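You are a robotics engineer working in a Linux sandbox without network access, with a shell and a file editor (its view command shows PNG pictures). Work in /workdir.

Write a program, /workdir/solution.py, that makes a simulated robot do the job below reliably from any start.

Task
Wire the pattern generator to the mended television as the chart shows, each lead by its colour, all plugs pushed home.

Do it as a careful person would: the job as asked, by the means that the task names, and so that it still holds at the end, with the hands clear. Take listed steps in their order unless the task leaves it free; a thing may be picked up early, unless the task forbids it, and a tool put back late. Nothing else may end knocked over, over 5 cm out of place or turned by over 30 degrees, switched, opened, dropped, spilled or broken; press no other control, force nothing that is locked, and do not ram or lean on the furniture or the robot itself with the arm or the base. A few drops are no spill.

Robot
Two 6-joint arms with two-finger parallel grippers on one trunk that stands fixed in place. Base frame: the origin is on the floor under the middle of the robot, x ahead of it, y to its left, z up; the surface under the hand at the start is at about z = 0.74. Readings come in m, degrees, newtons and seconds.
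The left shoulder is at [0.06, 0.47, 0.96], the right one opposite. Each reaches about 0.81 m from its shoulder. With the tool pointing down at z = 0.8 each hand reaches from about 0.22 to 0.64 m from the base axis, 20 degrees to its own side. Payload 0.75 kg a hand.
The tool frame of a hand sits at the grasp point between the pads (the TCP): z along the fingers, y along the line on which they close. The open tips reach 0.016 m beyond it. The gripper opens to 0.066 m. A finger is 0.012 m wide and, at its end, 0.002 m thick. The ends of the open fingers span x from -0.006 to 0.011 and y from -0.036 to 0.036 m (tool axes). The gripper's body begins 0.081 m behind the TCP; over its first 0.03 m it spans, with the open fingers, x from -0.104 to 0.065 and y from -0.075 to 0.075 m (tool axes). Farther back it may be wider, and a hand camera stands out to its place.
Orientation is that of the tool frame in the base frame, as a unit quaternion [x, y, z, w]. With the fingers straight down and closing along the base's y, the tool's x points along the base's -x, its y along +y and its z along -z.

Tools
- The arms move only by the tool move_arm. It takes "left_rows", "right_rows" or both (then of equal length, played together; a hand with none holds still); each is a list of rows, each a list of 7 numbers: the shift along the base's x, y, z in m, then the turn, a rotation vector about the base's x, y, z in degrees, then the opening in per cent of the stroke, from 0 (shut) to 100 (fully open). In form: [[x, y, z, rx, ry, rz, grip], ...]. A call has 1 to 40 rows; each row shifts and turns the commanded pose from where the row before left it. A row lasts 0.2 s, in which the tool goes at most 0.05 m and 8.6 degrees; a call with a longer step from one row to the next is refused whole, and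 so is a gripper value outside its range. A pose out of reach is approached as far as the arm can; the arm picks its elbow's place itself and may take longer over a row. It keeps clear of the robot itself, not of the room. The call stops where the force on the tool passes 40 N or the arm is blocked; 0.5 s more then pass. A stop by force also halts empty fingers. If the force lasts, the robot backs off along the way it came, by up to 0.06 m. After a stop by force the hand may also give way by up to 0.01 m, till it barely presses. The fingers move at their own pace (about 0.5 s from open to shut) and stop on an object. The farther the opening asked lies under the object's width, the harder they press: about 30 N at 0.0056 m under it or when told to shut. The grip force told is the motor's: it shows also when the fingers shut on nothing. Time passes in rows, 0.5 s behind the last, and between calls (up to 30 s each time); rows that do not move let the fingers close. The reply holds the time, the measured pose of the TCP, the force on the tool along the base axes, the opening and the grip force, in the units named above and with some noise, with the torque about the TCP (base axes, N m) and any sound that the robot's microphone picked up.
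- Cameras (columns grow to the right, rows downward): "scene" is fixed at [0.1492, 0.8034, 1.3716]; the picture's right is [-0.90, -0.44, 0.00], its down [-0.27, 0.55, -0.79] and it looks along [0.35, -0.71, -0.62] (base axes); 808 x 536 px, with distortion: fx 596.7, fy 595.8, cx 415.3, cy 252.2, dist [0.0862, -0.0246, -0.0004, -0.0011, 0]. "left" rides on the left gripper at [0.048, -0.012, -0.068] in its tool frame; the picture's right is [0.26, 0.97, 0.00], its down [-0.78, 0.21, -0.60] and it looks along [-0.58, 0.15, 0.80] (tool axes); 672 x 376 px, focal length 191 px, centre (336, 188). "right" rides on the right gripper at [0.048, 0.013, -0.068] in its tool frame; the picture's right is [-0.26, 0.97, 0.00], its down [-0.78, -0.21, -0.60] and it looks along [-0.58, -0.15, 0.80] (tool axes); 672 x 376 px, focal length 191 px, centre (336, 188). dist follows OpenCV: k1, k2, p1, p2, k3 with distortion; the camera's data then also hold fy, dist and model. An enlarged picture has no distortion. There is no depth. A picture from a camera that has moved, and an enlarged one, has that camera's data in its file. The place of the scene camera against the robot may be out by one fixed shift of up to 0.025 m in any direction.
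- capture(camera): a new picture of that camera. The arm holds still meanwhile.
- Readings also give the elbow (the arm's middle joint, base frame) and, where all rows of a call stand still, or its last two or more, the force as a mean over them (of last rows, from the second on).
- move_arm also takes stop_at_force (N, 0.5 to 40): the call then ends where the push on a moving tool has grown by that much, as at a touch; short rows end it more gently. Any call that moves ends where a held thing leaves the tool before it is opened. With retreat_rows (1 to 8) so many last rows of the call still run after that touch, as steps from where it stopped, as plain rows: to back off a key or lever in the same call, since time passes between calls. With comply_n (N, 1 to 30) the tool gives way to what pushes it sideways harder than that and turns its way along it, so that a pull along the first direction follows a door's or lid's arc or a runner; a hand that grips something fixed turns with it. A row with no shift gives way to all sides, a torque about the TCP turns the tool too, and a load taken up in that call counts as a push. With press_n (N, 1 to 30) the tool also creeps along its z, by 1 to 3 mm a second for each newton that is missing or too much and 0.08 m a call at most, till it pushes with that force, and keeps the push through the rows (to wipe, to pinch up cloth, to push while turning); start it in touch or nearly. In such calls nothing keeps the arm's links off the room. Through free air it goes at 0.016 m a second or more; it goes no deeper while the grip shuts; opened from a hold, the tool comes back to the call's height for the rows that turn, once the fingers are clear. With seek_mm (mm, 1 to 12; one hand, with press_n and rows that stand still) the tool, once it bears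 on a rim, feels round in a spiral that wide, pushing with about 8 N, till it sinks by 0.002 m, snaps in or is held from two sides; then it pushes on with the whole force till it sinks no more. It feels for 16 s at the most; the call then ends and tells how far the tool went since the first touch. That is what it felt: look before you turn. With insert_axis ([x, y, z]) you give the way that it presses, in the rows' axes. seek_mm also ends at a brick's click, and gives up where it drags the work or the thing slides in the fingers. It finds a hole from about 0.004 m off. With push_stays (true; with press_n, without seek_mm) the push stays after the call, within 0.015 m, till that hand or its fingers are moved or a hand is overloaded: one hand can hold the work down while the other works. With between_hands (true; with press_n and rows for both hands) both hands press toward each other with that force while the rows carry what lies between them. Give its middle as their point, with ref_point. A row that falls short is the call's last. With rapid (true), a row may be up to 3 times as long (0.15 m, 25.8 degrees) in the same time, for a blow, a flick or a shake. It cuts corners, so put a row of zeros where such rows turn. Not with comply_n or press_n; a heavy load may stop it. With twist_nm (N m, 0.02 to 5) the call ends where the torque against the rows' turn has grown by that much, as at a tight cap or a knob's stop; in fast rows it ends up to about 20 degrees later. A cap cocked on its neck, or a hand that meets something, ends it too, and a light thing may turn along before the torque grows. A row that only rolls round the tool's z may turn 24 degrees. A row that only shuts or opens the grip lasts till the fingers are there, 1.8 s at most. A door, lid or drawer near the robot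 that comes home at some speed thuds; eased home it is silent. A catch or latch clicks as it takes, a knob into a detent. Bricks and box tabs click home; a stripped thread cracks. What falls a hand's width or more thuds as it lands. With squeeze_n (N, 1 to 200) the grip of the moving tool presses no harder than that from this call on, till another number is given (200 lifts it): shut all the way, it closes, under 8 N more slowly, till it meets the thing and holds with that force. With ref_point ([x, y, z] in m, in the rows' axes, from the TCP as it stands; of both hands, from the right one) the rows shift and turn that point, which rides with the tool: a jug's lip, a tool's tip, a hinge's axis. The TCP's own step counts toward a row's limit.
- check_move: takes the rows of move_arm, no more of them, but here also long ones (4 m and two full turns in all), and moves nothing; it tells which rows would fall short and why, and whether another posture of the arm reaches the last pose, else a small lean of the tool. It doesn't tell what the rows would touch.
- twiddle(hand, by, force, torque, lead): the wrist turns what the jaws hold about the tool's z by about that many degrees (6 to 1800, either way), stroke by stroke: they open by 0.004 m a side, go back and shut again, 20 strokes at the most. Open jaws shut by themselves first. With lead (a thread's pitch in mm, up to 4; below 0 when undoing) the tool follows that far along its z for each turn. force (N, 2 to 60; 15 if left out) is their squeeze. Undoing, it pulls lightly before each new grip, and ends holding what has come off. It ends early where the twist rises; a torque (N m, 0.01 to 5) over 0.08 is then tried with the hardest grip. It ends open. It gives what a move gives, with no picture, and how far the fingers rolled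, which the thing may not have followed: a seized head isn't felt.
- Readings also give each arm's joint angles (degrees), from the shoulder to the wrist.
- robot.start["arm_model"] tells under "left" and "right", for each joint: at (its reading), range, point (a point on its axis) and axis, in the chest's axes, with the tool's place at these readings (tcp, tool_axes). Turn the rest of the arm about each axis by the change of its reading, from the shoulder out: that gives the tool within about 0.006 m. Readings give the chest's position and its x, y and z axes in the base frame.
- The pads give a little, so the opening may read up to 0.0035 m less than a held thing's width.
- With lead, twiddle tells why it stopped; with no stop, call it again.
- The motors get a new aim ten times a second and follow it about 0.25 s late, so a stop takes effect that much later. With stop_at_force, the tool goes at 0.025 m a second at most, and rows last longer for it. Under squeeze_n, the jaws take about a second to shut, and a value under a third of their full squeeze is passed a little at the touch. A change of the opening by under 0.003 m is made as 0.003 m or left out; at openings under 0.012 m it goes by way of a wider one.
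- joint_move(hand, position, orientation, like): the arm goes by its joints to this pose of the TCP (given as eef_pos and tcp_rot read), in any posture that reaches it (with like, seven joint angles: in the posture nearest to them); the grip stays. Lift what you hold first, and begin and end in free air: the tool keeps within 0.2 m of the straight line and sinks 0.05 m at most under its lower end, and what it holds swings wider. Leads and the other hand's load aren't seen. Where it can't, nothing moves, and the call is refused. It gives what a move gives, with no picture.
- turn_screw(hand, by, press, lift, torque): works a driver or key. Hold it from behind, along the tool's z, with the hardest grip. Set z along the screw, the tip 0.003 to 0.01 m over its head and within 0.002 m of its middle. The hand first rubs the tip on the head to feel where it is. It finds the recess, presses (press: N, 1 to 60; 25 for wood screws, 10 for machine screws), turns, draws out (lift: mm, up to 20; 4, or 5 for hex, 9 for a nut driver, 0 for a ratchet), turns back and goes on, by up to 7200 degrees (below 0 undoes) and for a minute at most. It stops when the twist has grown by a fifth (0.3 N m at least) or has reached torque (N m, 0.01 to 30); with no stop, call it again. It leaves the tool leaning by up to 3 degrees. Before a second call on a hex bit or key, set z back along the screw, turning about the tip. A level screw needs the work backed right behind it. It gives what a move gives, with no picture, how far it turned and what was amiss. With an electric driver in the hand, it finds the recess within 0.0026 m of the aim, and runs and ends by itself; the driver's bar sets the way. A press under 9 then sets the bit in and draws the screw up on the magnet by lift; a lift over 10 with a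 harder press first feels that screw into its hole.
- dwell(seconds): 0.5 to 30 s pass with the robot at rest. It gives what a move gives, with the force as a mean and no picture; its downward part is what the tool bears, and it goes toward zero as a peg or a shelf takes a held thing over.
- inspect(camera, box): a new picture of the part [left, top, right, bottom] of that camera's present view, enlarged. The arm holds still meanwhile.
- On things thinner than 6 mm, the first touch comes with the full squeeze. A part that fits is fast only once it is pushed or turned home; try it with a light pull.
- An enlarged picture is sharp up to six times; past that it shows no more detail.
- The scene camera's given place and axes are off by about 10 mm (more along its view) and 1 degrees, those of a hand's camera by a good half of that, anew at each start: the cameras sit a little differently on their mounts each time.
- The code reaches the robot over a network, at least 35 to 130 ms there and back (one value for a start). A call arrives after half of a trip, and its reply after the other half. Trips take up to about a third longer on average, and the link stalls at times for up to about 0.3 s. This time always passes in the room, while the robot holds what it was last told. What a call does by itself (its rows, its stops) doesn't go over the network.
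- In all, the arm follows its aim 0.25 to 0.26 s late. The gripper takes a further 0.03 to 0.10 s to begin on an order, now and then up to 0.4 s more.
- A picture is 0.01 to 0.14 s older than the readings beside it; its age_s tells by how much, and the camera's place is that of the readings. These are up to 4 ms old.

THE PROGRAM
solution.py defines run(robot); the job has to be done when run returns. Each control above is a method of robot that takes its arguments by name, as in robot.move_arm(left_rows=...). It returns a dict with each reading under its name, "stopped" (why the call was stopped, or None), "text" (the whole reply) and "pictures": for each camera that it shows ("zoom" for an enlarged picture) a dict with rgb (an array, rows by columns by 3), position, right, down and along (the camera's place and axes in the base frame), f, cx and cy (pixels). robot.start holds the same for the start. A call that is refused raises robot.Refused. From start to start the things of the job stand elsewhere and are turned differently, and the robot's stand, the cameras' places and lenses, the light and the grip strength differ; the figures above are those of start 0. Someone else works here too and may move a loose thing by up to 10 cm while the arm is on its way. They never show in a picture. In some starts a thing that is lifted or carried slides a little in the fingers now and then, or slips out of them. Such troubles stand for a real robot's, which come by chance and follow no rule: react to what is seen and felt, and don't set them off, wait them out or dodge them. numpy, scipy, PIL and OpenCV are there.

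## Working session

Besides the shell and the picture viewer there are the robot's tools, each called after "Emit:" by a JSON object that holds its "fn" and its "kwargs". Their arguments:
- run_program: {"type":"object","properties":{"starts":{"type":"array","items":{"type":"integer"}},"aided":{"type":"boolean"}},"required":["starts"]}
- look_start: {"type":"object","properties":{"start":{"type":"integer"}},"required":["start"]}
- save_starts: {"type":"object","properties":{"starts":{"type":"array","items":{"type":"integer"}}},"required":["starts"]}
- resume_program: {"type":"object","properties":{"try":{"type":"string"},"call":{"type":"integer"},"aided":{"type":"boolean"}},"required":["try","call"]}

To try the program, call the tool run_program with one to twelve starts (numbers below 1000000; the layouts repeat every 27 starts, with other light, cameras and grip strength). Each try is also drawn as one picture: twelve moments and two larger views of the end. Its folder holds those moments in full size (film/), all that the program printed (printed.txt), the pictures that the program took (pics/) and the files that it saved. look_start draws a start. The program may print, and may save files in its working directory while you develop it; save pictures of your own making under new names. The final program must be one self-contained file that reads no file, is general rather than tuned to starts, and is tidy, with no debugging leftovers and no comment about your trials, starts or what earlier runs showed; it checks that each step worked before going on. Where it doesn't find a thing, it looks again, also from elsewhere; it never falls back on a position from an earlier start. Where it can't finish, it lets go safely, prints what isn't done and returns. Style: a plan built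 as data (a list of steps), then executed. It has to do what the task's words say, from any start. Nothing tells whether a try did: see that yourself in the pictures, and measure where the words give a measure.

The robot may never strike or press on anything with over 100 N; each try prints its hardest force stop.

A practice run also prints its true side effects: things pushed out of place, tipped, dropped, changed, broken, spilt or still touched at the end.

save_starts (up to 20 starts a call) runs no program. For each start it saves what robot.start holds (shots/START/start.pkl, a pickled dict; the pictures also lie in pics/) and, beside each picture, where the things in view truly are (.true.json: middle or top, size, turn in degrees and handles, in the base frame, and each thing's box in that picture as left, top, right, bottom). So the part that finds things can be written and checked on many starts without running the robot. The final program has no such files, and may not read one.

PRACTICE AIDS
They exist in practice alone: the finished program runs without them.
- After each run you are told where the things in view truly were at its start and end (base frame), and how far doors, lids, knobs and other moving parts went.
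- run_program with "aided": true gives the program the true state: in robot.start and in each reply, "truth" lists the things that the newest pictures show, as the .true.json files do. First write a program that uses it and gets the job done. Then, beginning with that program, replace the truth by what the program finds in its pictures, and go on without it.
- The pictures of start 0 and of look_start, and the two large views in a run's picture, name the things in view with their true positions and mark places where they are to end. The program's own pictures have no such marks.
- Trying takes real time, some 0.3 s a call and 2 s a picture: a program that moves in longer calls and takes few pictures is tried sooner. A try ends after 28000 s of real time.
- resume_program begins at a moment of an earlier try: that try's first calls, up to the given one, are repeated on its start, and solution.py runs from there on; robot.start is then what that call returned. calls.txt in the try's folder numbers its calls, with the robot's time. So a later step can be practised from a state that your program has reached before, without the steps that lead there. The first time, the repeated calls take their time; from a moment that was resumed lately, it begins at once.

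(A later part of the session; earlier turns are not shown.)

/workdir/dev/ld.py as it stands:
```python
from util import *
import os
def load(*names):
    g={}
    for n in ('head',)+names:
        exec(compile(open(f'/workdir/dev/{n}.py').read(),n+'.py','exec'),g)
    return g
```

```bash
cd /workdir/dev && tail -c +29001 v_job.py; cat e9.py rec.py; cat tr.py
```

```text
            if socket.filled:
                self.loose.remove(plug)
                self.let_go(hand, socket)
            else:
                self.put_back(hand, socket, plug, hold, held)
        return hand

    def put_back(self, hand, socket, plug, hold, held):
        """Lay a plug that can't be plugged in as it is held on the table."""
        try:
            if np.linalg.norm(tip_at(socket, hand, held)[1:]) < 0.015:
                self.draw_back(hand, socket, held)
            if hand.width > 0.002:
                self.lay_down(hand, plug, hold, held, self.free_spot(plug, socket, hand, hold))
                print("laid;", end=" ")  #D
                return
        except Trouble:
            hand.slide(moved_by(hand.pose, UP * (TABLE + 0.025 - hand.pose[2, 3])), 0.008)
        self.loose.remove(plug)
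        hand.grip(0.025)
        hand.slide(moved_by(hand.pose, UP * max(0.01, TABLE + 0.1 - hand.pose[2, 3])), 0.012)

    def connect(self, socket, aside=False):
        """One go at a socket."""
        hand = self.hands[socket.device.side]
        if not socket.filled:
            hand = self.fetch(socket, aside)
            if not socket.filled:
                return
        self.check(hand, socket)
        for _ in range(3):
            if socket.filled and not socket.home:
                print("p", end="")  #D
                self.press_home(hand, socket)
                self.check(hand, socket)
        if not socket.home:
            raise Trouble("its plug doesn't go home" if socket.filled else "its plug has come out again")
        print(" in;", end=" ")  #D

    def next_socket(self):
        """The socket to see to next, and whether its plug only has to be put out of the way.

        Plugs that lie close to the sockets go first, before other plugs and leads hang over them.
        """
        waiting = [socket for socket in self.sockets if not socket.home]
        mouths = np.array([socket.pose[:2, 3] for socket in self.sockets])
        plugs = {socket: self.plug_for(socket) for socket in waiting if not socket.filled and self.plug_for(socket)}

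        def nearness(socket):
            if socket not in plugs:
                return 0.0 if socket.filled else 1.0
            own = np.linalg.norm(socket.pose[:2, 3] - plugs[socket].centre[:2])
            return np.linalg.norm(mouths - plugs[socket].centre[:2], axis=1).min() + 0.1 * own

        def effort(socket, more=()):
            plug = Plug(socket.colour, plugs[socket].pose)
            return (self.choose_hold(plug, socket, self.boxes() + list(more)) or [np.inf])[0]

        def hinders(socket, other):
            close = np.linalg.norm(plugs[other].centre[:2] - socket.pose[:2, 3]) < 0.17
            return other is not socket and close and effort(other, [socket.box()]) > effort(other) + 2

        waiting.sort(key=lambda socket: (socket.setbacks, nearness(socket)))
        for socket in waiting:
            if socket.setbacks > waiting[0].setbacks or socket not in plugs and socket is not waiting[0]:
                break
            if socket not in plugs or not any(hinders(socket, other) for other in plugs):
                return socket, False
        return waiting[0], True
def run(robot):
    b=Job(robot)
    for h in b.hands.values(): b.learn_mount(h); b.park(h)
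    for d in b.devices.values():
        h=b.hands[d.side]; b.record(h,d,b.find(h,d)); b.park(h)
    for h in b.hands.values(): b.learn_arm(h); b.park(h)
    b.survey(); print('found',len(b.loose))
    for k in range(18):
        if all(s.home for s in b.sockets): break
        s,aside=b.next_socket()
        try: b.connect(s,aside)
        except Trouble as e: print('!',e,end='; '); dev_log('trouble',str(e)); s.setbacks+=1
    for h in b.hands.values(): b.park(h)
    print('\nhome',sum(s.home for s in b.sockets))

import pickle as _pickle, traceback as _tb, time as _time
class _Rec:
    def __init__(s,r): s.r=r; s.start=r.start; s.Refused=r.Refused; s.n=0
    def __getattr__(s,name):
        f=getattr(s.r,name)
        def g(**k):
            r=f(**k); s.n+=1
            q=dict(r); q['pictures']={c:{a:(cv2.imencode('.png',b,[cv2.IMWRITE_PNG_COMPRESSION,1])[1] if a=='rgb' else b) for a,b in p.items()} for c,p in (r.get('pictures') or {}).items()}
            DEV.append(('call',(s.n,name,k,q))); return r
        return g
_run=run
def run(robot):
    DEV.append(('start',robot.start))
    t=_time.process_time()
    try: _run(_Rec(robot))
    except Exception: print(_tb.format_exc()[-900:])
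    finally:
        print('cpu',round(_time.process_time()-t))
        _pickle.dump(DEV,open('log.pkl','wb'))
from ld import *
import sys
g=load('v_core'); globals().update(g)
def f(v,k=1e3,d=1): return '['+' '.join('%.*f'%(d,x*k) for x in v)+']'
def hs(H):
    if H is None: return 'None'
    a,t=H[:3,0],H[:3,3]; back=t[0]/a[0]; c=t-back*a
    return 'back%.1f bite%.1f y%.1f tilt%.1f yaw%.1f'%(back*1e3,16-c[2]*1e3,c[1]*1e3,np.degrees(np.arcsin(a[2])),np.degrees(a[1]))
def trace(run,st,a=0,b=10**9,skip=()):
    n=0
    for k,v in log(run,st):
        if k=='call':
            n=v[0]
            if a<=n<=b and (v[3]['stopped'] or v[3].get('heard')): print(n,'STOP',str(v[3]['stopped'])[:95],v[3].get('heard'))
        elif k=='note' and a<=n<=b and v[0] not in skip:
            t=v[0]
            if t=='measure': print(n,t,f(v[1][:3,3]),f(rotvec(v[1][:3,:3]),57.3),hs(v[2]))
            elif t=='advance': print(n,' adv %.1f'%(v[1]*1e3),f(v[2]),f(v[3],1,0))
            elif t=='push': print(n,t,v[1],f(v[2]),v[3:])
            elif t=='down': print(n,t,'%.1f'%(v[1]*1e3),f(v[2][:3]),f(v[2][3:],57.3),f(v[3],1,0))
            elif t=='taken': print(n,t,v[1],v[2],hs(v[3]))
            elif t=='hold': print(n,'HOLD',v[1],v[2],'tilt%.0f roll%.0f back%.0f raised%.1f bite%.1f open%.0f'%(np.degrees(np.arcsin(v[3]['frame'][0,2])),v[3]['roll'],v[3]['back']*1e3,v[3]['raised']*1e3,v[3]['bite']*1e3,v[4]*1e3),v[5])
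            elif t=='survey': print(n,t,v[1],'%.2f'%v[2],f(v[3],1e3,0),v[4])
            elif t=='plugfit': print(n,' fit %.2f'%v[3])
            elif t=='match': print(n,' match',v[2],'%.2f'%v[3],f(v[4],1,2))
            elif t in('trouble','say'): print(n,'!!',*v[1:])
if __name__=='__main__':
    a=sys.argv[1:]; trace(*[int(x) for x in a if x.isdigit()],skip=[x for x in a if not x.isdigit()])
```

Emit:
{"fn": "run_program", "kwargs": {"starts": [0,5,10]}}

```text
start 0: the program ran to its end; ended at 1125 s after 898 calls; force stops 0; side effects: none; picture: runs/016_start0/film.png
truly, at the start (base frame, m): yellow lead middle [0.325, 0.134, 0.743]; yellow plug middle [0.267, 0.413, 0.746], turned 5.0 degrees; yellow plug middle [0.372, -0.147, 0.746], turned 5.0 degrees; white lead middle [0.32, -0.074, 0.743]; white plug middle [0.279, 0.21, 0.746], turned -172.0 degrees; white plug middle [0.368, -0.359, 0.746], turned 7.0 degrees; red lead middle [0.414, 0.034, 0.742]; red plug middle [0.418, 0.325, 0.746], turned -179.0 degrees; red plug middle [0.413, -0.257, 0.746], turned -179.0 degrees; black lead middle [0.32, 0.067, 0.742]; black plug middle [0.336, 0.354, 0.747], turned -2.0 degrees; black plug middle [0.309, -0.219, 0.747], turned 0.0 degrees; pattern generator middle [0.581, 0.176, 0.788], turned -70.0 degrees; mended television middle [0.627, -0.111, 0.862], turned -91.0 degrees; wiring chart middle [0.747, 0.238, 0.88], turned -92.0 degrees
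truly, at the end (base frame, m): yellow lead middle [0.35, 0.08, 0.762]; yellow plug middle [0.484, 0.234, 0.795], turned -75.0 degrees; yellow plug middle [0.478, -0.069, 0.795], turned 98.0 degrees; white lead middle [0.351, 0.026, 0.765]; white plug middle [0.476, -0.104, 0.795], turned -90.0 degrees; red lead middle [0.356, 0.013, 0.76]; red plug middle [0.5, 0.166, 0.795], turned -69.0 degrees; red plug middle [0.475, -0.139, 0.795], turned 91.0 degrees; black lead middle [0.358, 0.066, 0.763]; black plug middle [0.509, 0.122, 0.795], turned -74.0 degrees; black plug middle [0.476, -0.024, 0.794], turned 106.0 degrees; blue fuse pack middle [0.322, -0.64, 0.751], turned -84.0 degrees; green battery pack middle [0.452, -0.64, 0.749], turned -95.0 degrees; brown flat box lid flap middle [0.402, -0.734, 0.741], turned to 0.0 degrees (shut 90.0, open 0.0); brown flat box left lid wing middle [0.286, -0.832, 0.741], turned to 0.0 degrees (shut 90.0, open 0.0); brown flat box lid middle [0.402, -0.835, 0.741], turned to 0.0 degrees (shut 90.0, open 0.0)
truly, parts that move: brown flat box lid flap turns from 90 (shut) to 0 (open) degrees: 0 at the start, 0 to 0 on the way, 0 at the end; brown flat box left lid wing turns from 90 (shut) to 0 (open) degrees: 0 at the start, 0 to 0 on the way, 0 at the end; brown flat box lid turns from 90 (shut) to 0 (open) degrees: 0 at the start, 0 to 0 on the way, 0 at the end
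found 8
ytr 0.0 p in; rgl 10.0 laid; rtr 1.6 p in; rgl 0.0 p in; btr 0.0 pp in; wgl 14.0 laid; bgl 0.0 laid; bgl 0.0 laid; bgl 0.0 laid; bgl 0.0 laid; bgl 0.0 laid; bgl 0.0 laid; bgl 0.0 laid; bgl 0.0 pp in; wgl 0.0 p in; wtr 0.6 ppp! its plug doesn't go home; ygl 0.0 p in; p in; 
home 8
cpu 57

start 5: the program ran to its end; ended at 864 s after 704 calls; force stops 0; side effects: none; picture: runs/016_start5/film.png
truly, at the start (base frame, m): yellow lead middle [0.406, -0.059, 0.742]; yellow plug middle [0.436, 0.229, 0.746], turned -9.0 degrees; yellow plug middle [0.364, -0.345, 0.746], turned 176.0 degrees; white lead middle [0.23, 0.088, 0.742]; white plug middle [0.233, 0.379, 0.746], turned -1.0 degrees; white plug middle [0.229, -0.203, 0.746], turned -3.0 degrees; red lead middle [0.382, 0.083, 0.743]; red plug middle [0.343, 0.369, 0.746], turned 8.0 degrees; red plug middle [0.426, -0.201, 0.746], turned -167.0 degrees; black lead middle [0.315, -0.014, 0.742]; black plug middle [0.315, 0.274, 0.747], turned -1.0 degrees; black plug middle [0.317, -0.303, 0.747], turned 0.0 degrees; pattern generator middle [0.579, 0.189, 0.788], turned -79.0 degrees; wiring chart middle [0.752, 0.261, 0.88], turned -89.0 degrees; mended television middle [0.621, -0.097, 0.862], turned -86.0 degrees
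truly, at the end (base frame, m): yellow lead middle [0.387, 0.098, 0.76]; yellow plug middle [0.524, 0.294, 0.795], turned 83.0 degrees; yellow plug middle [0.467, -0.069, 0.795], turned -102.0 degrees; white lead middle [0.378, 0.079, 0.765]; white plug middle [0.522, 0.259, 0.795], turned -96.0 degrees; red lead middle [0.38, 0.057, 0.76]; red plug middle [0.518, 0.224, 0.795], turned -94.0 degrees; red plug middle [0.472, -0.139, 0.795], turned 95.0 degrees; black lead middle [0.35, -0.013, 0.752]; black plug middle [0.511, 0.179, 0.794], turned -74.0 degrees; black plug middle [0.312, -0.292, 0.746], turned -180.0 degrees; blue fuse pack middle [0.322, -0.64, 0.751], turned -84.0 degrees; green battery pack middle [0.452, -0.64, 0.749], turned -95.0 degrees; brown flat box lid flap middle [0.402, -0.734, 0.741], turned to 0.0 degrees (shut 90.0, open 0.0); brown flat box left lid wing middle [0.286, -0.832, 0.741], turned to 0.0 degrees (shut 90.0, open 0.0); brown flat box lid middle [0.402, -0.835, 0.741], turned to 0.0 degrees (shut 90.0, open 0.0)
truly, parts that move: brown flat box lid flap turns from 90 (shut) to 0 (open) degrees: 0 at the start, 0 to 0 on the way, 0 at the end; brown flat box left lid wing turns from 90 (shut) to 0 (open) degrees: 0 at the start, 0 to 0 on the way, 0 at the end; brown flat box lid turns from 90 (shut) to 0 (open) degrees: 0 at the start, 0 to 0 on the way, 0 at the end
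found 8
ygl 1.6 p in; rtr 1.6 laid; rtr 0.0 laid; rtr 0.0 p in; rgl 0.0 pp in; bgl 0.0 pp in; ytr 0.0 p in; wtr 11.3 laid; wtr 0.6 p in; wgl 11.3 laid; wgl 0.6 ppp in; ! no way to take its plug; ! no way to take its plug; ! no way to take its plug; ! no way to take its plug; ! no way to take its plug; ! no way to take its plug; ! no way to take its plug; 
home 7
cpu 52

start 10: the program ran to its end; ended at 1317 s after 945 calls; force stops 0; side effects: none; picture: runs/016_start10/film.png
truly, at the start (base frame, m): yellow lead middle [0.409, -0.052, 0.743]; yellow plug middle [0.439, 0.232, 0.746], turned -9.0 degrees; yellow plug middle [0.39, -0.333, 0.746], turned -162.0 degrees; white lead middle [0.319, -0.005, 0.742]; white plug middle [0.382, 0.279, 0.746], turned -13.0 degrees; white plug middle [0.258, -0.29, 0.746], turned -15.0 degrees; red lead middle [0.412, -0.178, 0.743]; red plug middle [0.445, 0.111, 0.746], turned 179.0 degrees; red plug middle [0.377, -0.465, 0.746], turned -6.0 degrees; black lead middle [0.441, -0.271, 0.747]; black plug middle [0.455, 0.013, 0.747], turned -169.0 degrees; black plug middle [0.423, -0.557, 0.746], turned 7.0 degrees; mended television middle [0.617, -0.244, 0.862], turned -92.0 degrees; pattern generator middle [0.558, 0.02, 0.788], turned -89.0 degrees; wiring chart middle [0.713, 0.161, 0.88], turned -82.0 degrees
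truly, at the end (base frame, m): yellow lead middle [0.333, -0.052, 0.761]; yellow plug middle [0.466, 0.094, 0.795], turned -81.0 degrees; yellow plug middle [0.465, -0.199, 0.794], turned -95.0 degrees; white lead middle [0.332, -0.08, 0.762]; white plug middle [0.468, 0.059, 0.795], turned 83.0 degrees; white plug middle [0.467, -0.233, 0.795], turned -94.0 degrees; red lead middle [0.333, -0.125, 0.761]; red plug middle [0.467, 0.024, 0.795], turned -85.0 degrees; red plug middle [0.466, -0.268, 0.795], turned -93.0 degrees; black lead middle [0.449, -0.27, 0.744]; black plug middle [0.459, 0.014, 0.746], turned -169.0 degrees; black plug middle [0.44, -0.557, 0.746], turned 7.0 degrees; blue fuse pack middle [0.322, -0.79, 0.751], turned -84.0 degrees; green battery pack middle [0.452, -0.79, 0.749], turned -95.0 degrees; mended television middle [0.618, -0.244, 0.862], turned -92.0 degrees; brown flat box lid flap middle [0.402, -0.884, 0.741], turned to 0.0 degrees (shut 90.0, open 0.0)
truly, parts that move: brown flat box lid flap turns from 90 (shut) to 0 (open) degrees: 0 at the start, 0 to 0 on the way, 0 at the end; brown flat box lid turns from 90 (shut) to 0 (open) degrees: 0 at the start, 0 to 0 on the way, 0 at the end
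found 8
rgl 11.3 laid; rgl 0.0 pp in; ytr 14.0 laid; ygl 0.6 laid; ygl 0.0 p in; ytr 0.0 ppp! its plug doesn't go home; wgl 0.6 ppp! its plug doesn't go home; rtr 0.0 p in; wtr 1.0 pp in; ! its plug is no longer where it was seen; ! its plug is no longer where it was seen; ppp! its plug doesn't go home; ppp in; ! no way to take its plug; btr 0.0 laid; ! its plug is no longer where it was seen; ppp! its plug doesn't go home; ! no way to take its plug; 
home 5
cpu 63
```

View /workdir/runs/016_start0/film.png

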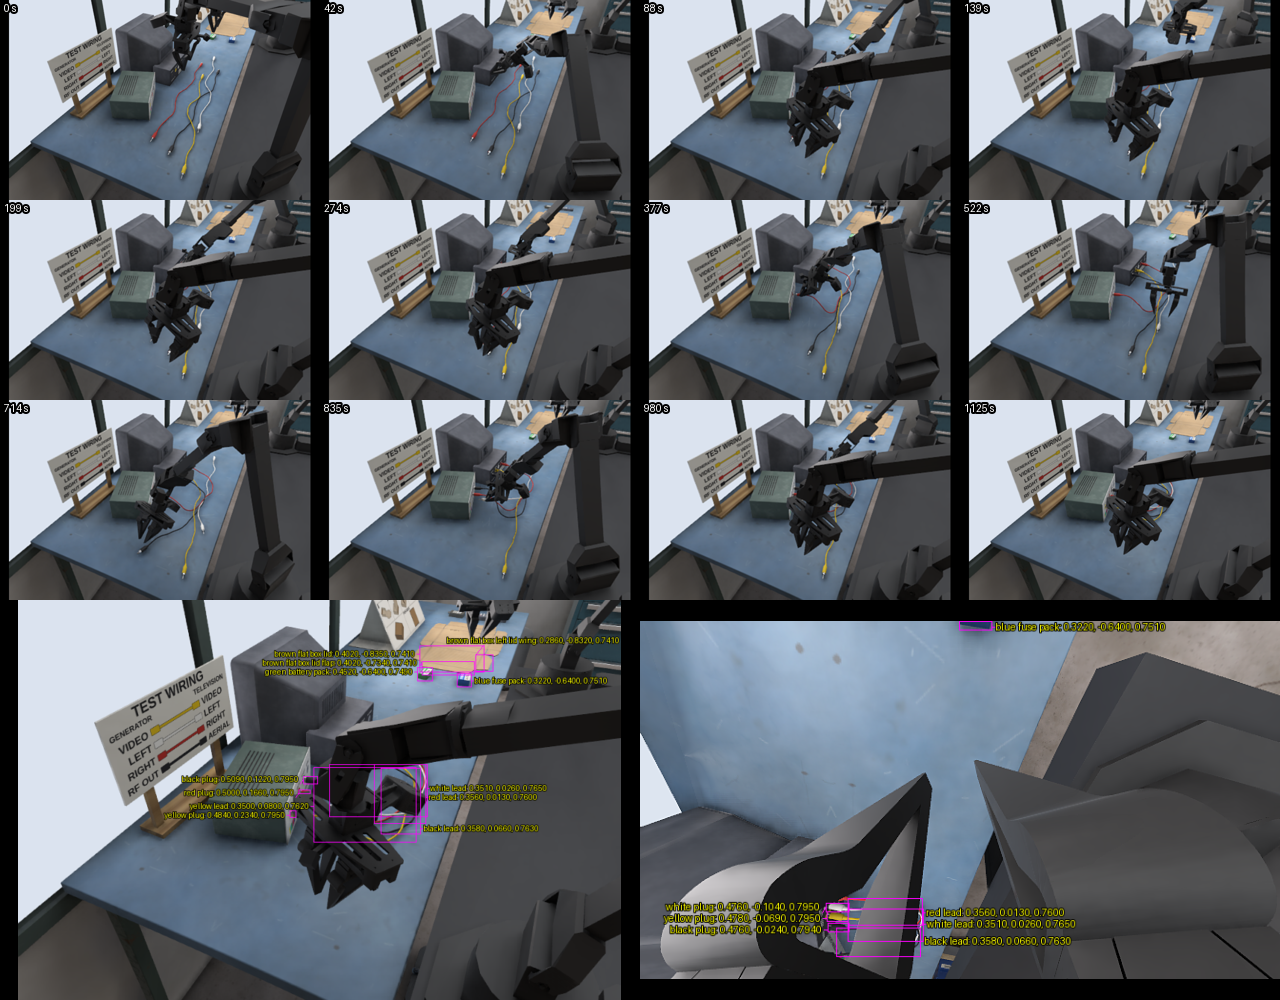

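```bash
cd /workdir/dev && python tr.py 16 0 0 420 survey match plugfit advance
```

```text
80 HOLD the yellow lead in VIDEO of the television right tilt30 roll0 back34 raised0.0 bite4.4 open22 False
91 down 0.7 [-0.2 0.5 0.7] [-0.2 -0.2 0.4] [-5 -5 10]
95 taken 0.0109 0.0109 back34.7 bite3.3 y0.0 tilt30.1 yaw0.0
101 measure [-25.2 -1.8 1.1] [-0.6 0.6 0.0] back34.8 bite3.6 y0.0 tilt30.7 yaw-0.2
107 measure [-6.7 0.9 0.2] [-0.2 -0.3 0.4] back34.8 bite3.7 y0.1 tilt30.3 yaw-0.2
112 push 3 [4.2 0.6 -0.1] ('', array([-2.,  3.,  3.]), array([ 0.7, -0.2, -0.5]))
113 push 6 [4.8 0.9 -0.2] ('', array([-8., -4.,  1.]), array([ 0.6, -0.2, -0.2]))
114 push 9 [7.4 1.0 0.3] ('', array([-10.,  -5.,  -0.]), array([ 0.1, -0.4,  0.9]))
115 push 12 [8.6 0.9 0.1] ('', array([-10.,  -1.,  -1.]), array([-0.2, -0.4,  1.4]))
118 measure [8.5 0.3 -0.4] [-0.2 0.4 1.6] back34.7 bite3.3 y0.0 tilt30.9 yaw-0.6
123 !! check 0.96 [ 8.3 -0.1  0. ] -0.6 False
130 !! regrip 0.0059 [ 0.1 -0.3  0.3]
131 push 7 [8.8 0.8 -1.6] ('', array([-5.,  3.,  2.]), array([0.3, 0.2, 0.1]), 0.0059)
132 push 12 [9.8 1.1 -1.2] ('', array([-10.,   1.,   2.]), array([ 0. , -0.1,  0.2]), 0.0059)
133 push 16 [10.4 1.0 -0.9] ('', array([-20.,  -5.,   2.]), array([-0.3, -0.2,  0.6]), 0.0059)
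134 push 19 [10.5 1.3 -0.9] ('', array([-18.,  -0.,   3.]), array([-0.5, -0.2,  0.8]), 0.0059)
135 push 22 [10.6 1.3 -0.9] ('', array([-20.,  -3.,   2.]), array([-0.5, -0.2,  0.8]), 0.0059)
136 push 25 [12.7 0.8 0.1] ('', array([-16.,   1.,  -1.]), array([-0.5, -0.5,  0.9]), 0.0059)
137 STOP None snap
137 push 28 [14.1 0.7 0.7] ('snap', array([-17.,  -1.,  -2.]), array([-0.4, -0.6,  0.8]), 0.0059)
143 !! check 0.98 [14.1 -0.   0. ] -0.2 True
147 HOLD the red lead in RIGHT of the generator left tilt0 roll0 back32 raised0.0 bite6.2 open22 False
157 down 0.4 [-1.0 0.6 0.4] [0.1 0.3 -0.0] [-10 4 10]
161 taken 0.0109 0.0109 back31.1 bite5.0 y0.2 tilt1.3 yaw0.3
171 HOLD the red lead in RIGHT of the television right tilt25 roll10 back34 raised0.0 bite3.1 open22 False
182 down 1.2 [-0.1 -0.1 1.2] [0.0 -0.0 0.0] [-6 -5 11]
186 taken 0.0106 0.0106 back33.7 bite1.6 y-0.2 tilt24.5 yaw0.2
192 measure [-27.0 0.6 1.0] [-0.0 1.6 0.6] back33.8 bite2.2 y0.0 tilt26.0 yaw-0.5
198 measure [-7.7 0.7 1.4] [0.1 -1.1 -0.3] back34.0 bite2.5 y0.1 tilt24.5 yaw0.1
204 push 3 [3.3 0.5 -0.2] ('', array([-8., -3.,  1.]), array([-0.2, -0.3,  0.4]))
205 push 6 [3.8 0.9 -0.2] ('', array([-9., -3.,  3.]), array([-0.4, -0.3,  0.3]))
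206 push 9 [6.1 0.9 -0.2] ('', array([-10.,  -1.,  -1.]), array([-0.4, -0.3,  0.9]))
207 push 12 [8.3 1.3 -0.2] ('', array([-15.,  -3.,  -0.]), array([-0.3, -0.3,  1.3]))
210 measure [8.3 0.1 -0.6] [-0.2 -0.0 0.7] back33.7 bite1.9 y0.0 tilt24.5 yaw0.6
215 !! check 0.92 [ 8.2 -0.1  0. ] -0.9 False
222 !! regrip 0.005 [-1.6  1.2  0.9]
223 push 7 [7.2 0.3 -2.1] ('', array([-6.,  2.,  2.]), array([-0.2,  0.4, -0. ]), 0.005)
224 push 12 [8.5 0.8 -1.5] ('', array([-11.,   2.,   2.]), array([-0.3,  0. ,  0.2]), 0.005)
225 push 16 [9.2 1.0 -1.8] ('', array([-15.,   2.,   1.]), array([-0.6,  0. ,  0.8]), 0.005)
226 push 19 [11.8 0.8 -1.6] ('', array([-15.,   4.,  -1.]), array([-0.4, -0.1,  1.1]), 0.005)
227 push 22 [11.8 1.2 -1.4] ('', array([-23.,  -2.,   0.]), array([-0.7, -0. ,  1.4]), 0.005)
228 STOP None snap
228 push 25 [11.9 0.7 -1.0] ('snap', array([-27.,  -3.,  -1.]), array([-0.7,  0.2,  0.9]), 0.005)
234 !! check 0.93 [12.8 -0.1  0. ] -0.5 True
238 HOLD the red lead in RIGHT of the generator left tilt30 roll0 back34 raised0.0 bite4.4 open22 False
249 down 0.1 [0.3 -0.3 0.1] [0.1 0.0 -0.2] [-8 5 12]
253 taken 0.0109 0.0109 back34.1 bite3.1 y0.0 tilt30.1 yaw-0.2
259 measure [-28.4 0.7 1.6] [0.3 0.2 0.1] back34.2 bite3.4 y-0.0 tilt30.2 yaw-0.4
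265 measure [-6.8 -0.8 0.3] [-0.1 -0.2 -0.5] back34.2 bite3.4 y-0.0 tilt30.2 yaw-0.1
271 push 3 [4.2 -0.3 -0.1] ('', array([-5.,  5.,  1.]), array([-0.1, -0. , -0. ]))
272 push 6 [6.7 -0.4 -0.2] ('', array([-7.,  7.,  1.]), array([-0.1, -0. , -0.1]))
273 push 9 [8.5 -0.7 -0.3] ('', array([-9.,  4.,  1.]), array([ 0.2,  0. , -0.5]))
274 push 12 [9.8 -0.9 -0.3] ('', array([-13.,   6.,   0.]), array([ 0.4,  0. , -0.8]))
277 measure [10.0 0.1 0.7] [0.3 -1.0 -0.7] back34.4 bite4.0 y-0.1 tilt29.3 yaw0.2
282 !! check 0.96 [10.1  0.2  0. ] -2.2 False
289 !! regrip 0.0059 [-0.  -0.3  1.3]
290 push 7 [10.6 0.5 -1.7] ('', array([-7.,  1.,  3.]), array([ 0.1,  0.1, -0.1]), 0.0056)
291 push 12 [10.6 0.2 -1.9] ('', array([-12.,  -2.,   3.]), array([ 0.3,  0.1, -0.2]), 0.0056)
292 push 16 [12.9 0.3 -1.3] ('', array([-13.,  -5.,   1.]), array([ 0.5, -0.2, -0.5]), 0.0056)
293 STOP None snap
293 push 19 [13.3 0.1 -1.3] ('snap', array([-17.,   5.,   2.]), array([ 0.6, -0.1, -0.6]), 0.0056)
299 !! check 0.94 [13.6  0.4  0. ] -2.5 True
303 HOLD the black lead in AERIAL of the television right tilt30 roll0 back30 raised0.0 bite5.2 open23 False
312 down 3.4 [-0.1 0.6 3.5] [0.4 -0.1 0.2] [-3 -4 9]
316 taken 0.0125 0.0125 back29.6 bite1.9 y-0.3 tilt28.4 yaw0.3
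322 measure [-25.6 -0.7 1.4] [-0.4 -0.3 -0.5] back29.6 bite2.0 y-0.3 tilt28.0 yaw0.5
328 measure [-7.1 1.2 0.7] [0.1 -0.1 0.7] back29.6 bite2.0 y-0.4 tilt28.2 yaw0.1
334 push 3 [3.0 1.0 -0.1] ('', array([-3.,  0., -0.]), array([0.1, 0.4, 0.4]))
335 push 6 [3.3 1.3 -0.0] ('', array([-11.,  -9.,   0.]), array([0.1, 0.3, 0.6]))
336 push 9 [4.1 1.6 -0.0] ('', array([-10.,  -2.,   1.]), array([0.1, 0.2, 0.6]))
337 push 12 [4.9 1.5 -0.1] ('', array([-12.,   2.,  -0.]), array([ 0.1, -0.2,  0.5]))
340 measure [4.8 0.5 -1.7] [0.1 3.0 0.5] back29.5 bite1.7 y-0.4 tilt30.9 yaw0.1
345 !! check 0.86 [5.2 0.4 0. ] -1.8 False
352 !! regrip 0.0053 [-0.6  1.5  1. ]
353 push 7 [5.4 -0.8 -2.6] ('', array([-5.,  3.,  3.]), array([-0.2,  0.1,  0.1]), 0.0053)
354 push 12 [5.9 -0.6 -2.8] ('', array([-12.,  -1.,   3.]), array([-0.4, -0. ,  0.5]), 0.0053)
355 push 16 [6.9 -1.0 -2.6] ('', array([-18.,  -4.,   2.]), array([-0.6, -0.1,  0.6]), 0.0053)
356 push 19 [6.9 -0.9 -2.7] ('', array([-14.,   2.,   1.]), array([-0.7, -0.1,  0.7]), 0.0053)
357 push 22 [7.0 -0.9 -2.7] ('', array([-18.,  -4.,  -0.]), array([-0.9, -0.1,  0.8]), 0.0053)
358 push 25 [7.0 -0.6 -2.5] ('', array([-17.,  -3.,   1.]), array([-0.8, -0.2,  1. ]), 0.0053)
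359 push 28 [7.5 -0.8 -1.6] ('', array([-18.,  -4.,  -2.]), array([-0.7, -0.5,  0.6]), 0.0053)
365 !! check 0.81 [ 6.6 -0.5  0. ] -0.1 False
372 !! regrip 0.0053 [-0.   0.1 -0. ]
373 push 7 [6.7 0.8 -0.5] ('', array([-14.,  -6.,   2.]), array([-0.1,  0.1,  0.1]), 0.0053)
374 push 12 [6.8 1.2 -0.8] ('', array([-12.,   1.,   2.]), array([-0.1, -0. ,  0.1]), 0.0053)
375 STOP None snap
375 push 16 [9.9 1.3 -0.0] ('snap', array([-15.,  -1.,   1.]), array([-0.3, -0.7,  0.7]), 0.0053)
381 !! check 0.9 [11.3  0.1  0. ] 1.6 True
385 HOLD the white lead in LEFT of the generator left tilt0 roll0 back32 raised4.4 bite1.9 open22 False
394 down 0.4 [-0.9 1.3 0.4] [0.4 0.2 -0.1] [-2 2 4]
398 taken 0.0106 0.0106 back30.9 bite0.9 y0.2 tilt1.7 yaw-0.2
407 HOLD the black lead in RF OUT of the generator left tilt30 roll0 back30 raised0.0 bite5.2 open23 False
415 down 4.6 [0.2 0.7 4.6] [0.1 -0.2 0.1] [-7 4 11]
419 taken 0.0119 0.0119 back27.1 bite0.9 y0.4 tilt29.2 yaw-0.1
```

```bash
cd /workdir/dev && python tr.py 16 0 405 900 survey match plugfit advance | cut -c1-150 | grep -v "push [3679] \|push 12"
```

```text
407 HOLD the black lead in RF OUT of the generator left tilt30 roll0 back30 raised0.0 bite5.2 open23 False
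415 down 4.6 [0.2 0.7 4.6] [0.1 -0.2 0.1] [-7 4 11]
419 taken 0.0119 0.0119 back27.1 bite0.9 y0.4 tilt29.2 yaw-0.1
428 HOLD the black lead in RF OUT of the generator left tilt30 roll0 back30 raised0.0 bite5.2 open23 False
436 down 4.6 [0.7 -0.4 4.6] [-0.1 -0.0 -0.0] [-5 2 8]
440 taken 0.0119 0.0119 back28.5 bite0.9 y0.4 tilt28.9 yaw-0.4
449 HOLD the black lead in RF OUT of the generator left tilt30 roll0 back30 raised0.0 bite5.2 open23 False
458 down 4.0 [-0.4 -0.2 4.0] [0.2 0.1 -0.2] [-9 3 16]
462 taken 0.0119 0.0119 back28.5 bite0.8 y0.4 tilt29.1 yaw-0.5
471 HOLD the black lead in RF OUT of the generator left tilt30 roll0 back30 raised0.0 bite5.2 open23 False
479 down 4.4 [-0.1 0.5 4.4] [-0.1 -0.3 0.3] [-4 2 7]
483 taken 0.0122 0.0122 back27.7 bite1.2 y0.4 tilt28.9 yaw-0.1
492 HOLD the black lead in RF OUT of the generator left tilt30 roll0 back30 raised0.0 bite5.2 open23 False
501 down 4.1 [0.1 -0.8 4.1] [0.2 0.0 -0.5] [-10 4 15]
505 taken 0.0122 0.0122 back29.1 bite1.3 y0.4 tilt29.2 yaw-0.6
514 HOLD the black lead in RF OUT of the generator left tilt30 roll0 back30 raised0.0 bite5.2 open23 False
523 down 4.0 [0.2 0.7 4.0] [0.1 0.1 -0.2] [-9 4 18]
527 taken 0.0122 0.0122 back27.8 bite1.4 y0.4 tilt29.2 yaw-0.2
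536 HOLD the black lead in RF OUT of the generator left tilt30 roll0 back30 raised0.0 bite5.2 open23 False
545 down 4.2 [1.0 -0.9 4.1] [0.1 -0.4 -0.4] [-5 3 11]
549 taken 0.0122 0.0122 back28.7 bite1.4 y0.4 tilt29.3 yaw-0.3
558 HOLD the black lead in RF OUT of the generator left tilt30 roll0 back30 raised0.0 bite5.2 open23 False
567 down 3.8 [0.4 -0.4 3.8] [0.2 -0.1 -0.2] [-5 1 12]
571 taken 0.0125 0.0125 back28.3 bite1.5 y0.4 tilt29.2 yaw-1.1
577 measure [-27.3 0.0 1.7] [-0.1 -0.3 -0.2] back28.4 bite1.5 y0.4 tilt28.8 yaw-0.8
583 measure [-7.1 -0.6 -0.5] [0.1 -0.1 -0.5] back28.3 bite1.3 y0.5 tilt28.9 yaw-0.6
590 push 4 [3.3 -0.4 -0.7] ('', array([-9., 10., -0.]), array([0. , 0.2, 0.1]))
596 measure [5.0 -0.3 -2.2] [0.6 3.4 -0.6] back28.2 bite1.2 y0.5 tilt32.0 yaw-0.0
601 !! check 0.98 [5.5 0.1 0. ] -1.7 False
608 !! regrip 0.0046 [-1.3 -1.5  0.9]
611 push 16 [5.9 0.8 -2.6] ('', array([-14.,  -1.,   1.]), array([ 0.5, -0.1, -0.1]), 0.0046)
612 push 19 [6.0 0.8 -2.7] ('', array([-17.,   4.,   1.]), array([ 0.5, -0.1, -0.1]), 0.0046)
613 push 22 [6.0 0.6 -2.8] ('', array([-15.,  -1.,  -0.]), array([ 0.5, -0.1, -0.2]), 0.0046)
614 push 25 [6.6 0.1 -2.1] ('', array([-15.,   3.,  -1.]), array([ 0.7, -0.4, -0.4]), 0.0046)
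615 push 28 [6.5 0.1 -1.5] ('', array([-17.,   8.,  -3.]), array([ 1.1, -0.5, -0.7]), 0.0046)
621 !! check 0.93 [6.8 0.2 0. ] -1.8 False
628 !! regrip 0.005 [-1.4 -0.   0.8]
631 push 16 [7.9 0.5 -2.2] ('', array([-15.,   1.,   2.]), array([ 0.4,  0. , -0.1]), 0.005)
632 STOP None snap
632 push 19 [9.6 1.0 -2.0] ('snap', array([-16.,   5.,   2.]), array([ 0.9, -0.2, -0.3]), 0.005)
638 !! check 0.9 [9.8 0.3 0. ] -2.4 True
641 HOLD the white lead in LEFT of the generator left tilt30 roll0 back34 raised0.0 bite4.4 open22 False
652 down 0.7 [0.4 -0.1 0.7] [0.0 0.1 0.1] [-2 1 12]
656 taken 0.0106 0.0106 back34.3 bite3.5 y0.0 tilt31.6 yaw-0.1
662 measure [-27.7 -0.2 2.2] [-7.9 -0.1 0.1] back34.3 bite3.6 y-0.0 tilt31.4 yaw-0.4
668 measure [-7.1 -0.2 -0.5] [-8.0 0.1 -0.1] back34.3 bite3.5 y0.0 tilt31.4 yaw-0.5
679 measure [8.5 -0.0 -0.1] [-7.9 0.5 -1.0] back34.3 bite3.6 y0.0 tilt32.1 yaw0.2
684 !! check 0.93 [8.5 0.3 0. ] -0.0 False
691 !! regrip 0.0059 [ 0.2  0.8 -0.8]
694 push 16 [9.4 -2.3 1.2] ('', array([-17.,   4.,   1.]), array([-0.1, -0.1, -0.2]), 0.0059)
695 STOP None snap
695 push 19 [13.9 0.2 1.7] ('snap', array([-19.,  -1.,   1.]), array([-0.1, -0.3,  0.2]), 0.0056)
701 !! check 0.97 [14.1  0.1  0. ] -0.1 True
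705 HOLD the white lead in LEFT of the television right tilt21 roll0 back34 raised0.0 bite4.8 open22 False
717 down 1.2 [-0.6 -0.1 1.2] [-0.1 -0.1 0.2] [-8 -5 16]
721 taken 0.0102 0.0102 back33.8 bite3.5 y-0.1 tilt21.4 yaw0.3
727 measure [-27.0 -0.2 1.7] [-0.3 -1.0 1.3] back33.5 bite2.7 y-0.1 tilt20.4 yaw-0.8
733 measure [-6.3 -0.5 2.6] [0.1 -3.2 -1.1] back33.8 bite3.2 y-0.0 tilt17.2 yaw0.6
745 measure [8.1 0.1 -0.6] [-0.1 -0.1 1.4] back33.7 bite3.1 y-0.1 tilt17.2 yaw0.3
750 !! check 0.92 [ 8.  -0.5  0. ] -0.2 False
757 !! regrip 0.0056 [-0.   0.7 -0. ]
760 push 16 [8.8 0.4 -1.3] ('', array([-16.,   0.,   2.]), array([-0.4, -0.2,  0.6]), 0.0056)
761 push 19 [8.9 0.6 -1.3] ('', array([-18.,  -1.,   0.]), array([-0.8, -0.2,  0.9]), 0.0056)
762 push 22 [8.9 0.7 -1.6] ('', array([-20.,  -1.,   0.]), array([-1. , -0. ,  1.3]), 0.0056)
763 push 25 [9.0 0.2 -1.2] ('', array([-21.,  -2.,  -0.]), array([-1. ,  0.4,  1.1]), 0.0056)
764 push 28 [8.9 -0.2 -0.7] ('', array([-21.,  -2.,  -3.]), array([-1.1,  0.5,  0.5]), 0.0056)
770 !! check 0.91 [ 8.5 -0.4  0. ] -0.2 False
777 !! regrip 0.0056 [0.1 0.1 0.7]
780 push 16 [9.8 0.7 -1.3] ('', array([-13.,   3.,   1.]), array([-0.5, -0.2,  0.8]), 0.0056)
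781 push 19 [10.3 0.7 -1.2] ('', array([-16.,   4.,   3.]), array([-0.4, -0.2,  0.7]), 0.0056)
782 push 22 [10.4 0.8 -1.2] ('', array([-18.,   1.,   1.]), array([-0.4, -0.3,  0.7]), 0.0056)
783 push 25 [10.5 0.3 -1.1] ('', array([-18.,   4.,   0.]), array([-0.2, -0.4,  0.2]), 0.0056)
784 push 28 [10.5 0.4 -1.1] ('', array([-21.,  -1.,  -1.]), array([-0.2, -0.4,  0.2]), 0.0056)
790 !! check 0.89 [9.4 0.1 0. ] -0.5 False
797 !! regrip 0.005 [-1.7  0.9  1.4]
800 push 16 [9.0 0.7 -3.1] ('', array([-14.,   2.,   4.]), array([-0.1, -0.1,  0.7]), 0.005)
801 push 19 [9.1 1.3 -3.4] ('', array([-16.,   5.,   1.]), array([-0.5, -0. ,  1.1]), 0.005)
802 push 22 [9.3 1.3 -3.5] ('', array([-20.,  -1.,   1.]), array([-0.7, -0. ,  1.2]), 0.005)
803 push 25 [9.3 1.2 -3.4] ('', array([-19.,   1.,  -1.]), array([-0.7, -0. ,  1.2]), 0.005)
804 push 28 [9.1 0.7 -3.1] ('', array([-19.,   2.,  -1.]), array([-0.8, -0. ,  1.2]), 0.005)
810 !! check 0.9 [ 9.3 -0.   0. ] -0.6 False
810 !! its plug doesn't go home
814 HOLD the yellow lead in VIDEO of the generator left tilt30 roll0 back34 raised0.0 bite4.4 open22 False
824 down 1.3 [0.8 -0.8 1.3] [-0.1 -0.2 0.2] [-2 -0 11]
828 taken 0.0102 0.0102 back34.5 bite2.7 y0.1 tilt30.3 yaw0.5
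834 measure [-27.2 1.0 1.0] [-7.9 0.2 0.3] back34.6 bite3.0 y-0.0 tilt30.0 yaw0.3
840 measure [-6.8 0.3 -0.1] [-7.8 0.1 -0.3] back34.6 bite3.0 y-0.0 tilt30.2 yaw0.4
850 measure [8.1 -0.0 0.2] [-8.4 -0.6 0.0] back34.6 bite3.1 y-0.1 tilt29.7 yaw0.4
855 !! check 0.95 [8.2 0.  0. ] -1.0 False
862 !! regrip 0.0059 [ 0.3  1.  -0.2]
865 push 16 [9.4 -2.5 0.9] ('', array([-16.,  -1.,  -0.]), array([-0. , -0.2,  0. ]), 0.0056)
866 push 19 [9.9 -2.7 0.8] ('', array([-19.,   2.,   1.]), array([ 0.2, -0.2, -0.4]), 0.0056)
867 STOP None snap
867 push 22 [31.7 14.7 1.4] ('snap', array([-12.,   1.,  -3.]), array([ 0.6, -0.3,  1.7]), 0.0059)
873 !! check 0.97 [14.2 -0.2  0. ] -1.4 True
877 !! check 0.9 [ 9.3 -0.2  0. ] -0.5 False
884 !! regrip 0.005 [-2.1  1.1  2. ]
887 push 16 [9.1 0.8 -3.1] ('', array([-16.,   2.,   3.]), array([-0.1,  0.3,  0.2]), 0.005)
888 push 19 [9.2 1.3 -3.4] ('', array([-19.,   4.,   2.]), array([-0.2,  0.1,  0.3]), 0.005)
889 push 22 [9.4 1.5 -3.3] ('', array([-21.,  -2.,   2.]), array([-0.1,  0. ,  0.4]), 0.005)
890 push 25 [11.8 0.8 -2.2] ('', array([-15.,   4.,   0.]), array([-0.6, -0.4,  0.9]), 0.005)
891 STOP None snap
891 push 28 [12.0 0.9 -2.2] ('snap', array([-19.,   0.,  -2.]), array([-0.7, -0.4,  1. ]), 0.005)
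897 !! check 0.97 [12.6 -0.1  0. ] -0.2 True
```

```bash
cd /workdir/dev && cat shw.py ld.py replay.py util.py an15.py lay.py
```

```text
from util import *
import sys
def overlay_all(run,st,a,b,cols=3,out='/tmp/o.png',scale=.75):
    from ld import load
    g=load('v_core','v_panel','v_hand','v_arm','v_bench','v_plug')
    L=dlog(run,st); ims=[]; cur=None
    for k,v in L:
        if k=='call':
            n,name,kw,r=v
            cur=None
            if r['pictures'] and name in('inspect','capture') and a<=n<=b:
                p=list(r['pictures'].values())[0]; cur=[gam(p['rgb'],.7).copy(),g['View'](p)]; ims.append(cur[0])
                cv2.putText(cur[0],str(n),(4,20),0,.7,(255,0,255),2)
        elif k=='note' and cur and v[0]=='plugfit':
            P,_=g['SHAPES'][v[1]].outline(v[2])
            for u in cur[1].project(P): cv2.circle(cur[0],(int(u[0]*4),int(u[1]*4)),5,(0,255,0),-1,cv2.LINE_AA,2)
            cv2.putText(cur[0],'%.2f'%v[3],(64,20),0,.7,(255,0,255),2)
    ims=[cv2.resize(i,None,fx=scale,fy=scale,interpolation=cv2.INTER_AREA) for i in ims]
    save(out,grid(ims,cols)); print(len(ims))
if __name__=='__main__': overlay_all(*map(int,sys.argv[1:5]))
from util import *
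import os
def load(*names):
    g={}
    for n in ('head',)+names:
        exec(compile(open(f'/workdir/dev/{n}.py').read(),n+'.py','exec'),g)
    return g
from util import *
import glob
class End(BaseException): pass
class Fake:
    class Refused(Exception): pass
    def __init__(s,L,stop=10**9):
        s.start=[v for k,v in L if k=='start'][0]; s.calls=[v for k,v in L if k=='call']; s.i=0; s.stop=stop
    def __getattr__(s,name):
        def f(**k):
            if s.i>=min(len(s.calls),s.stop): raise End
            n,nm,kk,r=s.calls[s.i]
            if nm!=name: print('DIVERGED at',n,nm,name); raise End
            s.i+=1; return r
        return f
def replay(run,st,stop=10**9,src=None,hook=None):
    d=glob.glob(f'/workdir/runs/{run:03d}_start{st}')[0]
    g={};exec(compile(open(src or d+'/solution.py').read(),'sol','exec'),g)
    keep={}
    for c in('Bench','Job'):
        if c in g:
            def wrap(cls,old):
                def init(s,*a,**k): keep['b']=s; old(s,*a,**k)
                cls.__init__=init
            wrap(g[c],g[c].__init__)
    if hook: hook(g)
    try: g['_run'](Fake(dlog(run,st),stop))
    except End: pass
    return g,keep['b']
def truth(st):
    T={}
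    for f in glob.glob(f'/workdir/shots/{st%27}/pics/*.true.json'):
        J=json.load(open(f))
        for t in (J if isinstance(J,list) else J['things']):
            if not any(np.allclose(t['centre'],u['centre'],atol=.003) for u in T.get(t['name'],[])): T.setdefault(t['name'],[]).append(t)
    return T
import numpy as np,pickle,cv2,json
np.set_printoptions(precision=4,suppress=True,linewidth=200)
def start(s): return pickle.load(open(f'/workdir/shots/{s}/start.pkl','rb'))
def proj(c,P):
    d=np.asarray(P,float)-c['position']; z=d@c['along']
    x=(d@c['right'])/z;y=(d@c['down'])/z
    if 'dist' in c:
        k1,k2,p1,p2,k3=c['dist'];r=x*x+y*y;g=1+k1*r+k2*r*r
        x,y=x*g+2*p1*x*y+p2*(r+2*x*x),y*g+p1*(r+2*y*y)+2*p2*x*y
    return np.stack([c['cx']+c['f']*x,c['cy']+c.get('fy',c['f'])*y],-1)
def save(fn,rgb): cv2.imwrite(fn,np.ascontiguousarray(rgb[...,::-1]))
def grid(ims,cols):
    h=max(i.shape[0] for i in ims);w=max(i.shape[1] for i in ims)
    W=np.zeros((h*((len(ims)+cols-1)//cols),w*cols,3),np.uint8)
    for k,i in enumerate(ims): W[(k//cols)*h:(k//cols)*h+i.shape[0],(k%cols)*w:(k%cols)*w+i.shape[1]]=i
    return W
def ray(c,uv):
    uv=np.asarray(uv,float)
    x=(uv[...,0]-c['cx'])/c['f'];y=(uv[...,1]-c['cy'])/c.get('fy',c['f'])
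    if 'dist' in c:
        q=cv2.undistortPoints(np.stack([x,y],-1).reshape(-1,1,2),np.eye(3),np.array(c['dist'])).reshape(uv.shape);x=q[...,0];y=q[...,1]
    return x[...,None]*c['right']+y[...,None]*c['down']+c['along']
def onz(c,uv,z):
    d=ray(c,uv); return c['position']+d*((z-c['position'][2])/d[...,2])[...,None]
def log(run,st=None):
    import glob
    return pickle.load(open(glob.glob(f'/workdir/runs/{run:03d}_start{"*" if st is None else st}')[0]+'/log.pkl','rb'))
def pics(L,tag,name='inspect',cam=None):
    return [(k['camera'],list(r['pictures'].values())[0],r) for n,t,k,r in L if n==name and t==tag and (cam is None or k['camera']==cam)]
def gam(im,g=.6): return np.clip((im/255.)**g*255,0,255).astype(np.uint8)
def dlog(run,st=None):
    L=log(run,st)
    for k,v in L:
        if k=='call':
            for p in v[3]['pictures'].values(): p['rgb']=cv2.imdecode(p['rgb'],1)
    return L
def notes(L,*tags): return [v for k,v in L if k=='note' and v[0] in tags]
from ld import *
import sys
np.set_printoptions(precision=1,linewidth=200)
A=[]
for st in sys.argv[2].split(','):
    n=0
    for k,v in log(int(sys.argv[1]),int(st)):
        if k=='call': n=v[0]; r=v[3]; side='left' if 'left_rows' in v[2] else 'right'; rows=v[2].get(side+'_rows')
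        if k=='call' and r['stopped'] and 'block' in r['stopped']: print(n,'BLOCK; rows sum',(np.sum(rows,0)[:3]*1e3),r['t'])
        if k=='note' and v[0]=='strain':
            _,q,s,J,F=v; F=np.array(r.get(side+'_mean force',F)); tau=-J.T@np.r_[F,r[side+'_ft_torque']]
            print(n,'lead',(J[:3]@s*1e3),'%.0f'%(np.linalg.norm(J[:3]@s)*1e3),'strain',np.degrees(s),'tau',tau,'F',F)
            A.append(np.r_[s,tau])
A=np.array(A)
for j in range(6):
    X=np.c_[A[:,j],np.sign(A[:,j])]; print(j,np.linalg.lstsq(X,A[:,6+j],rcond=None)[0])
from ld import *
from replay import truth
def layout(g,s):
    T=truth(s); out={}
    for n,key,half in(('pattern generator','generator',.076),('mended television','television',.136)):
        if n in T:
            t=T[n][0]; hd=t['yaw']+90; c=np.array(t['centre'][:2])-half*np.array([np.cos(np.radians(hd)),np.sin(np.radians(hd))])
            out[key]=g['standing'](c[0],c[1],hd)
    plugs=[]
    for c in('yellow','white','red','black'):
        ps=sorted(T[c+' plug'],key=lambda t:-t['centre'][1]); sh=g['SHAPES'][c]
        for t,sg in zip(ps,(1,-1)):
            hd=(t['yaw']+90)%180
            if sg<0: hd-=180
            plugs.append((c,sg,g['frame'](g['rot']('z',hd),t['centre'])@g['frame'](origin=(sh.length/2,0,0))))
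    return out,plugs
if __name__=='__main__':
    g=load('v_core','v_panel','v_hand','v_arm','v_bench','v_plug'); globals().update(g)
    for s in range(27):
        D,P=layout(g,s); bx=[]
        for k,p in D.items():
            d=Device(k,'left'); d.pose=p; bx+=d.boxes()
        print(s,len(D),' '.join('%s%+d:%d/%d'%(c[0],sg,1e3*room_left(SHAPES[c].balls(p)[2:5],bx),1e3*room_left(SHAPES[c].balls(p),bx)) for c,sg,p in P if room_left(SHAPES[c].balls(p),bx)<.075))
```

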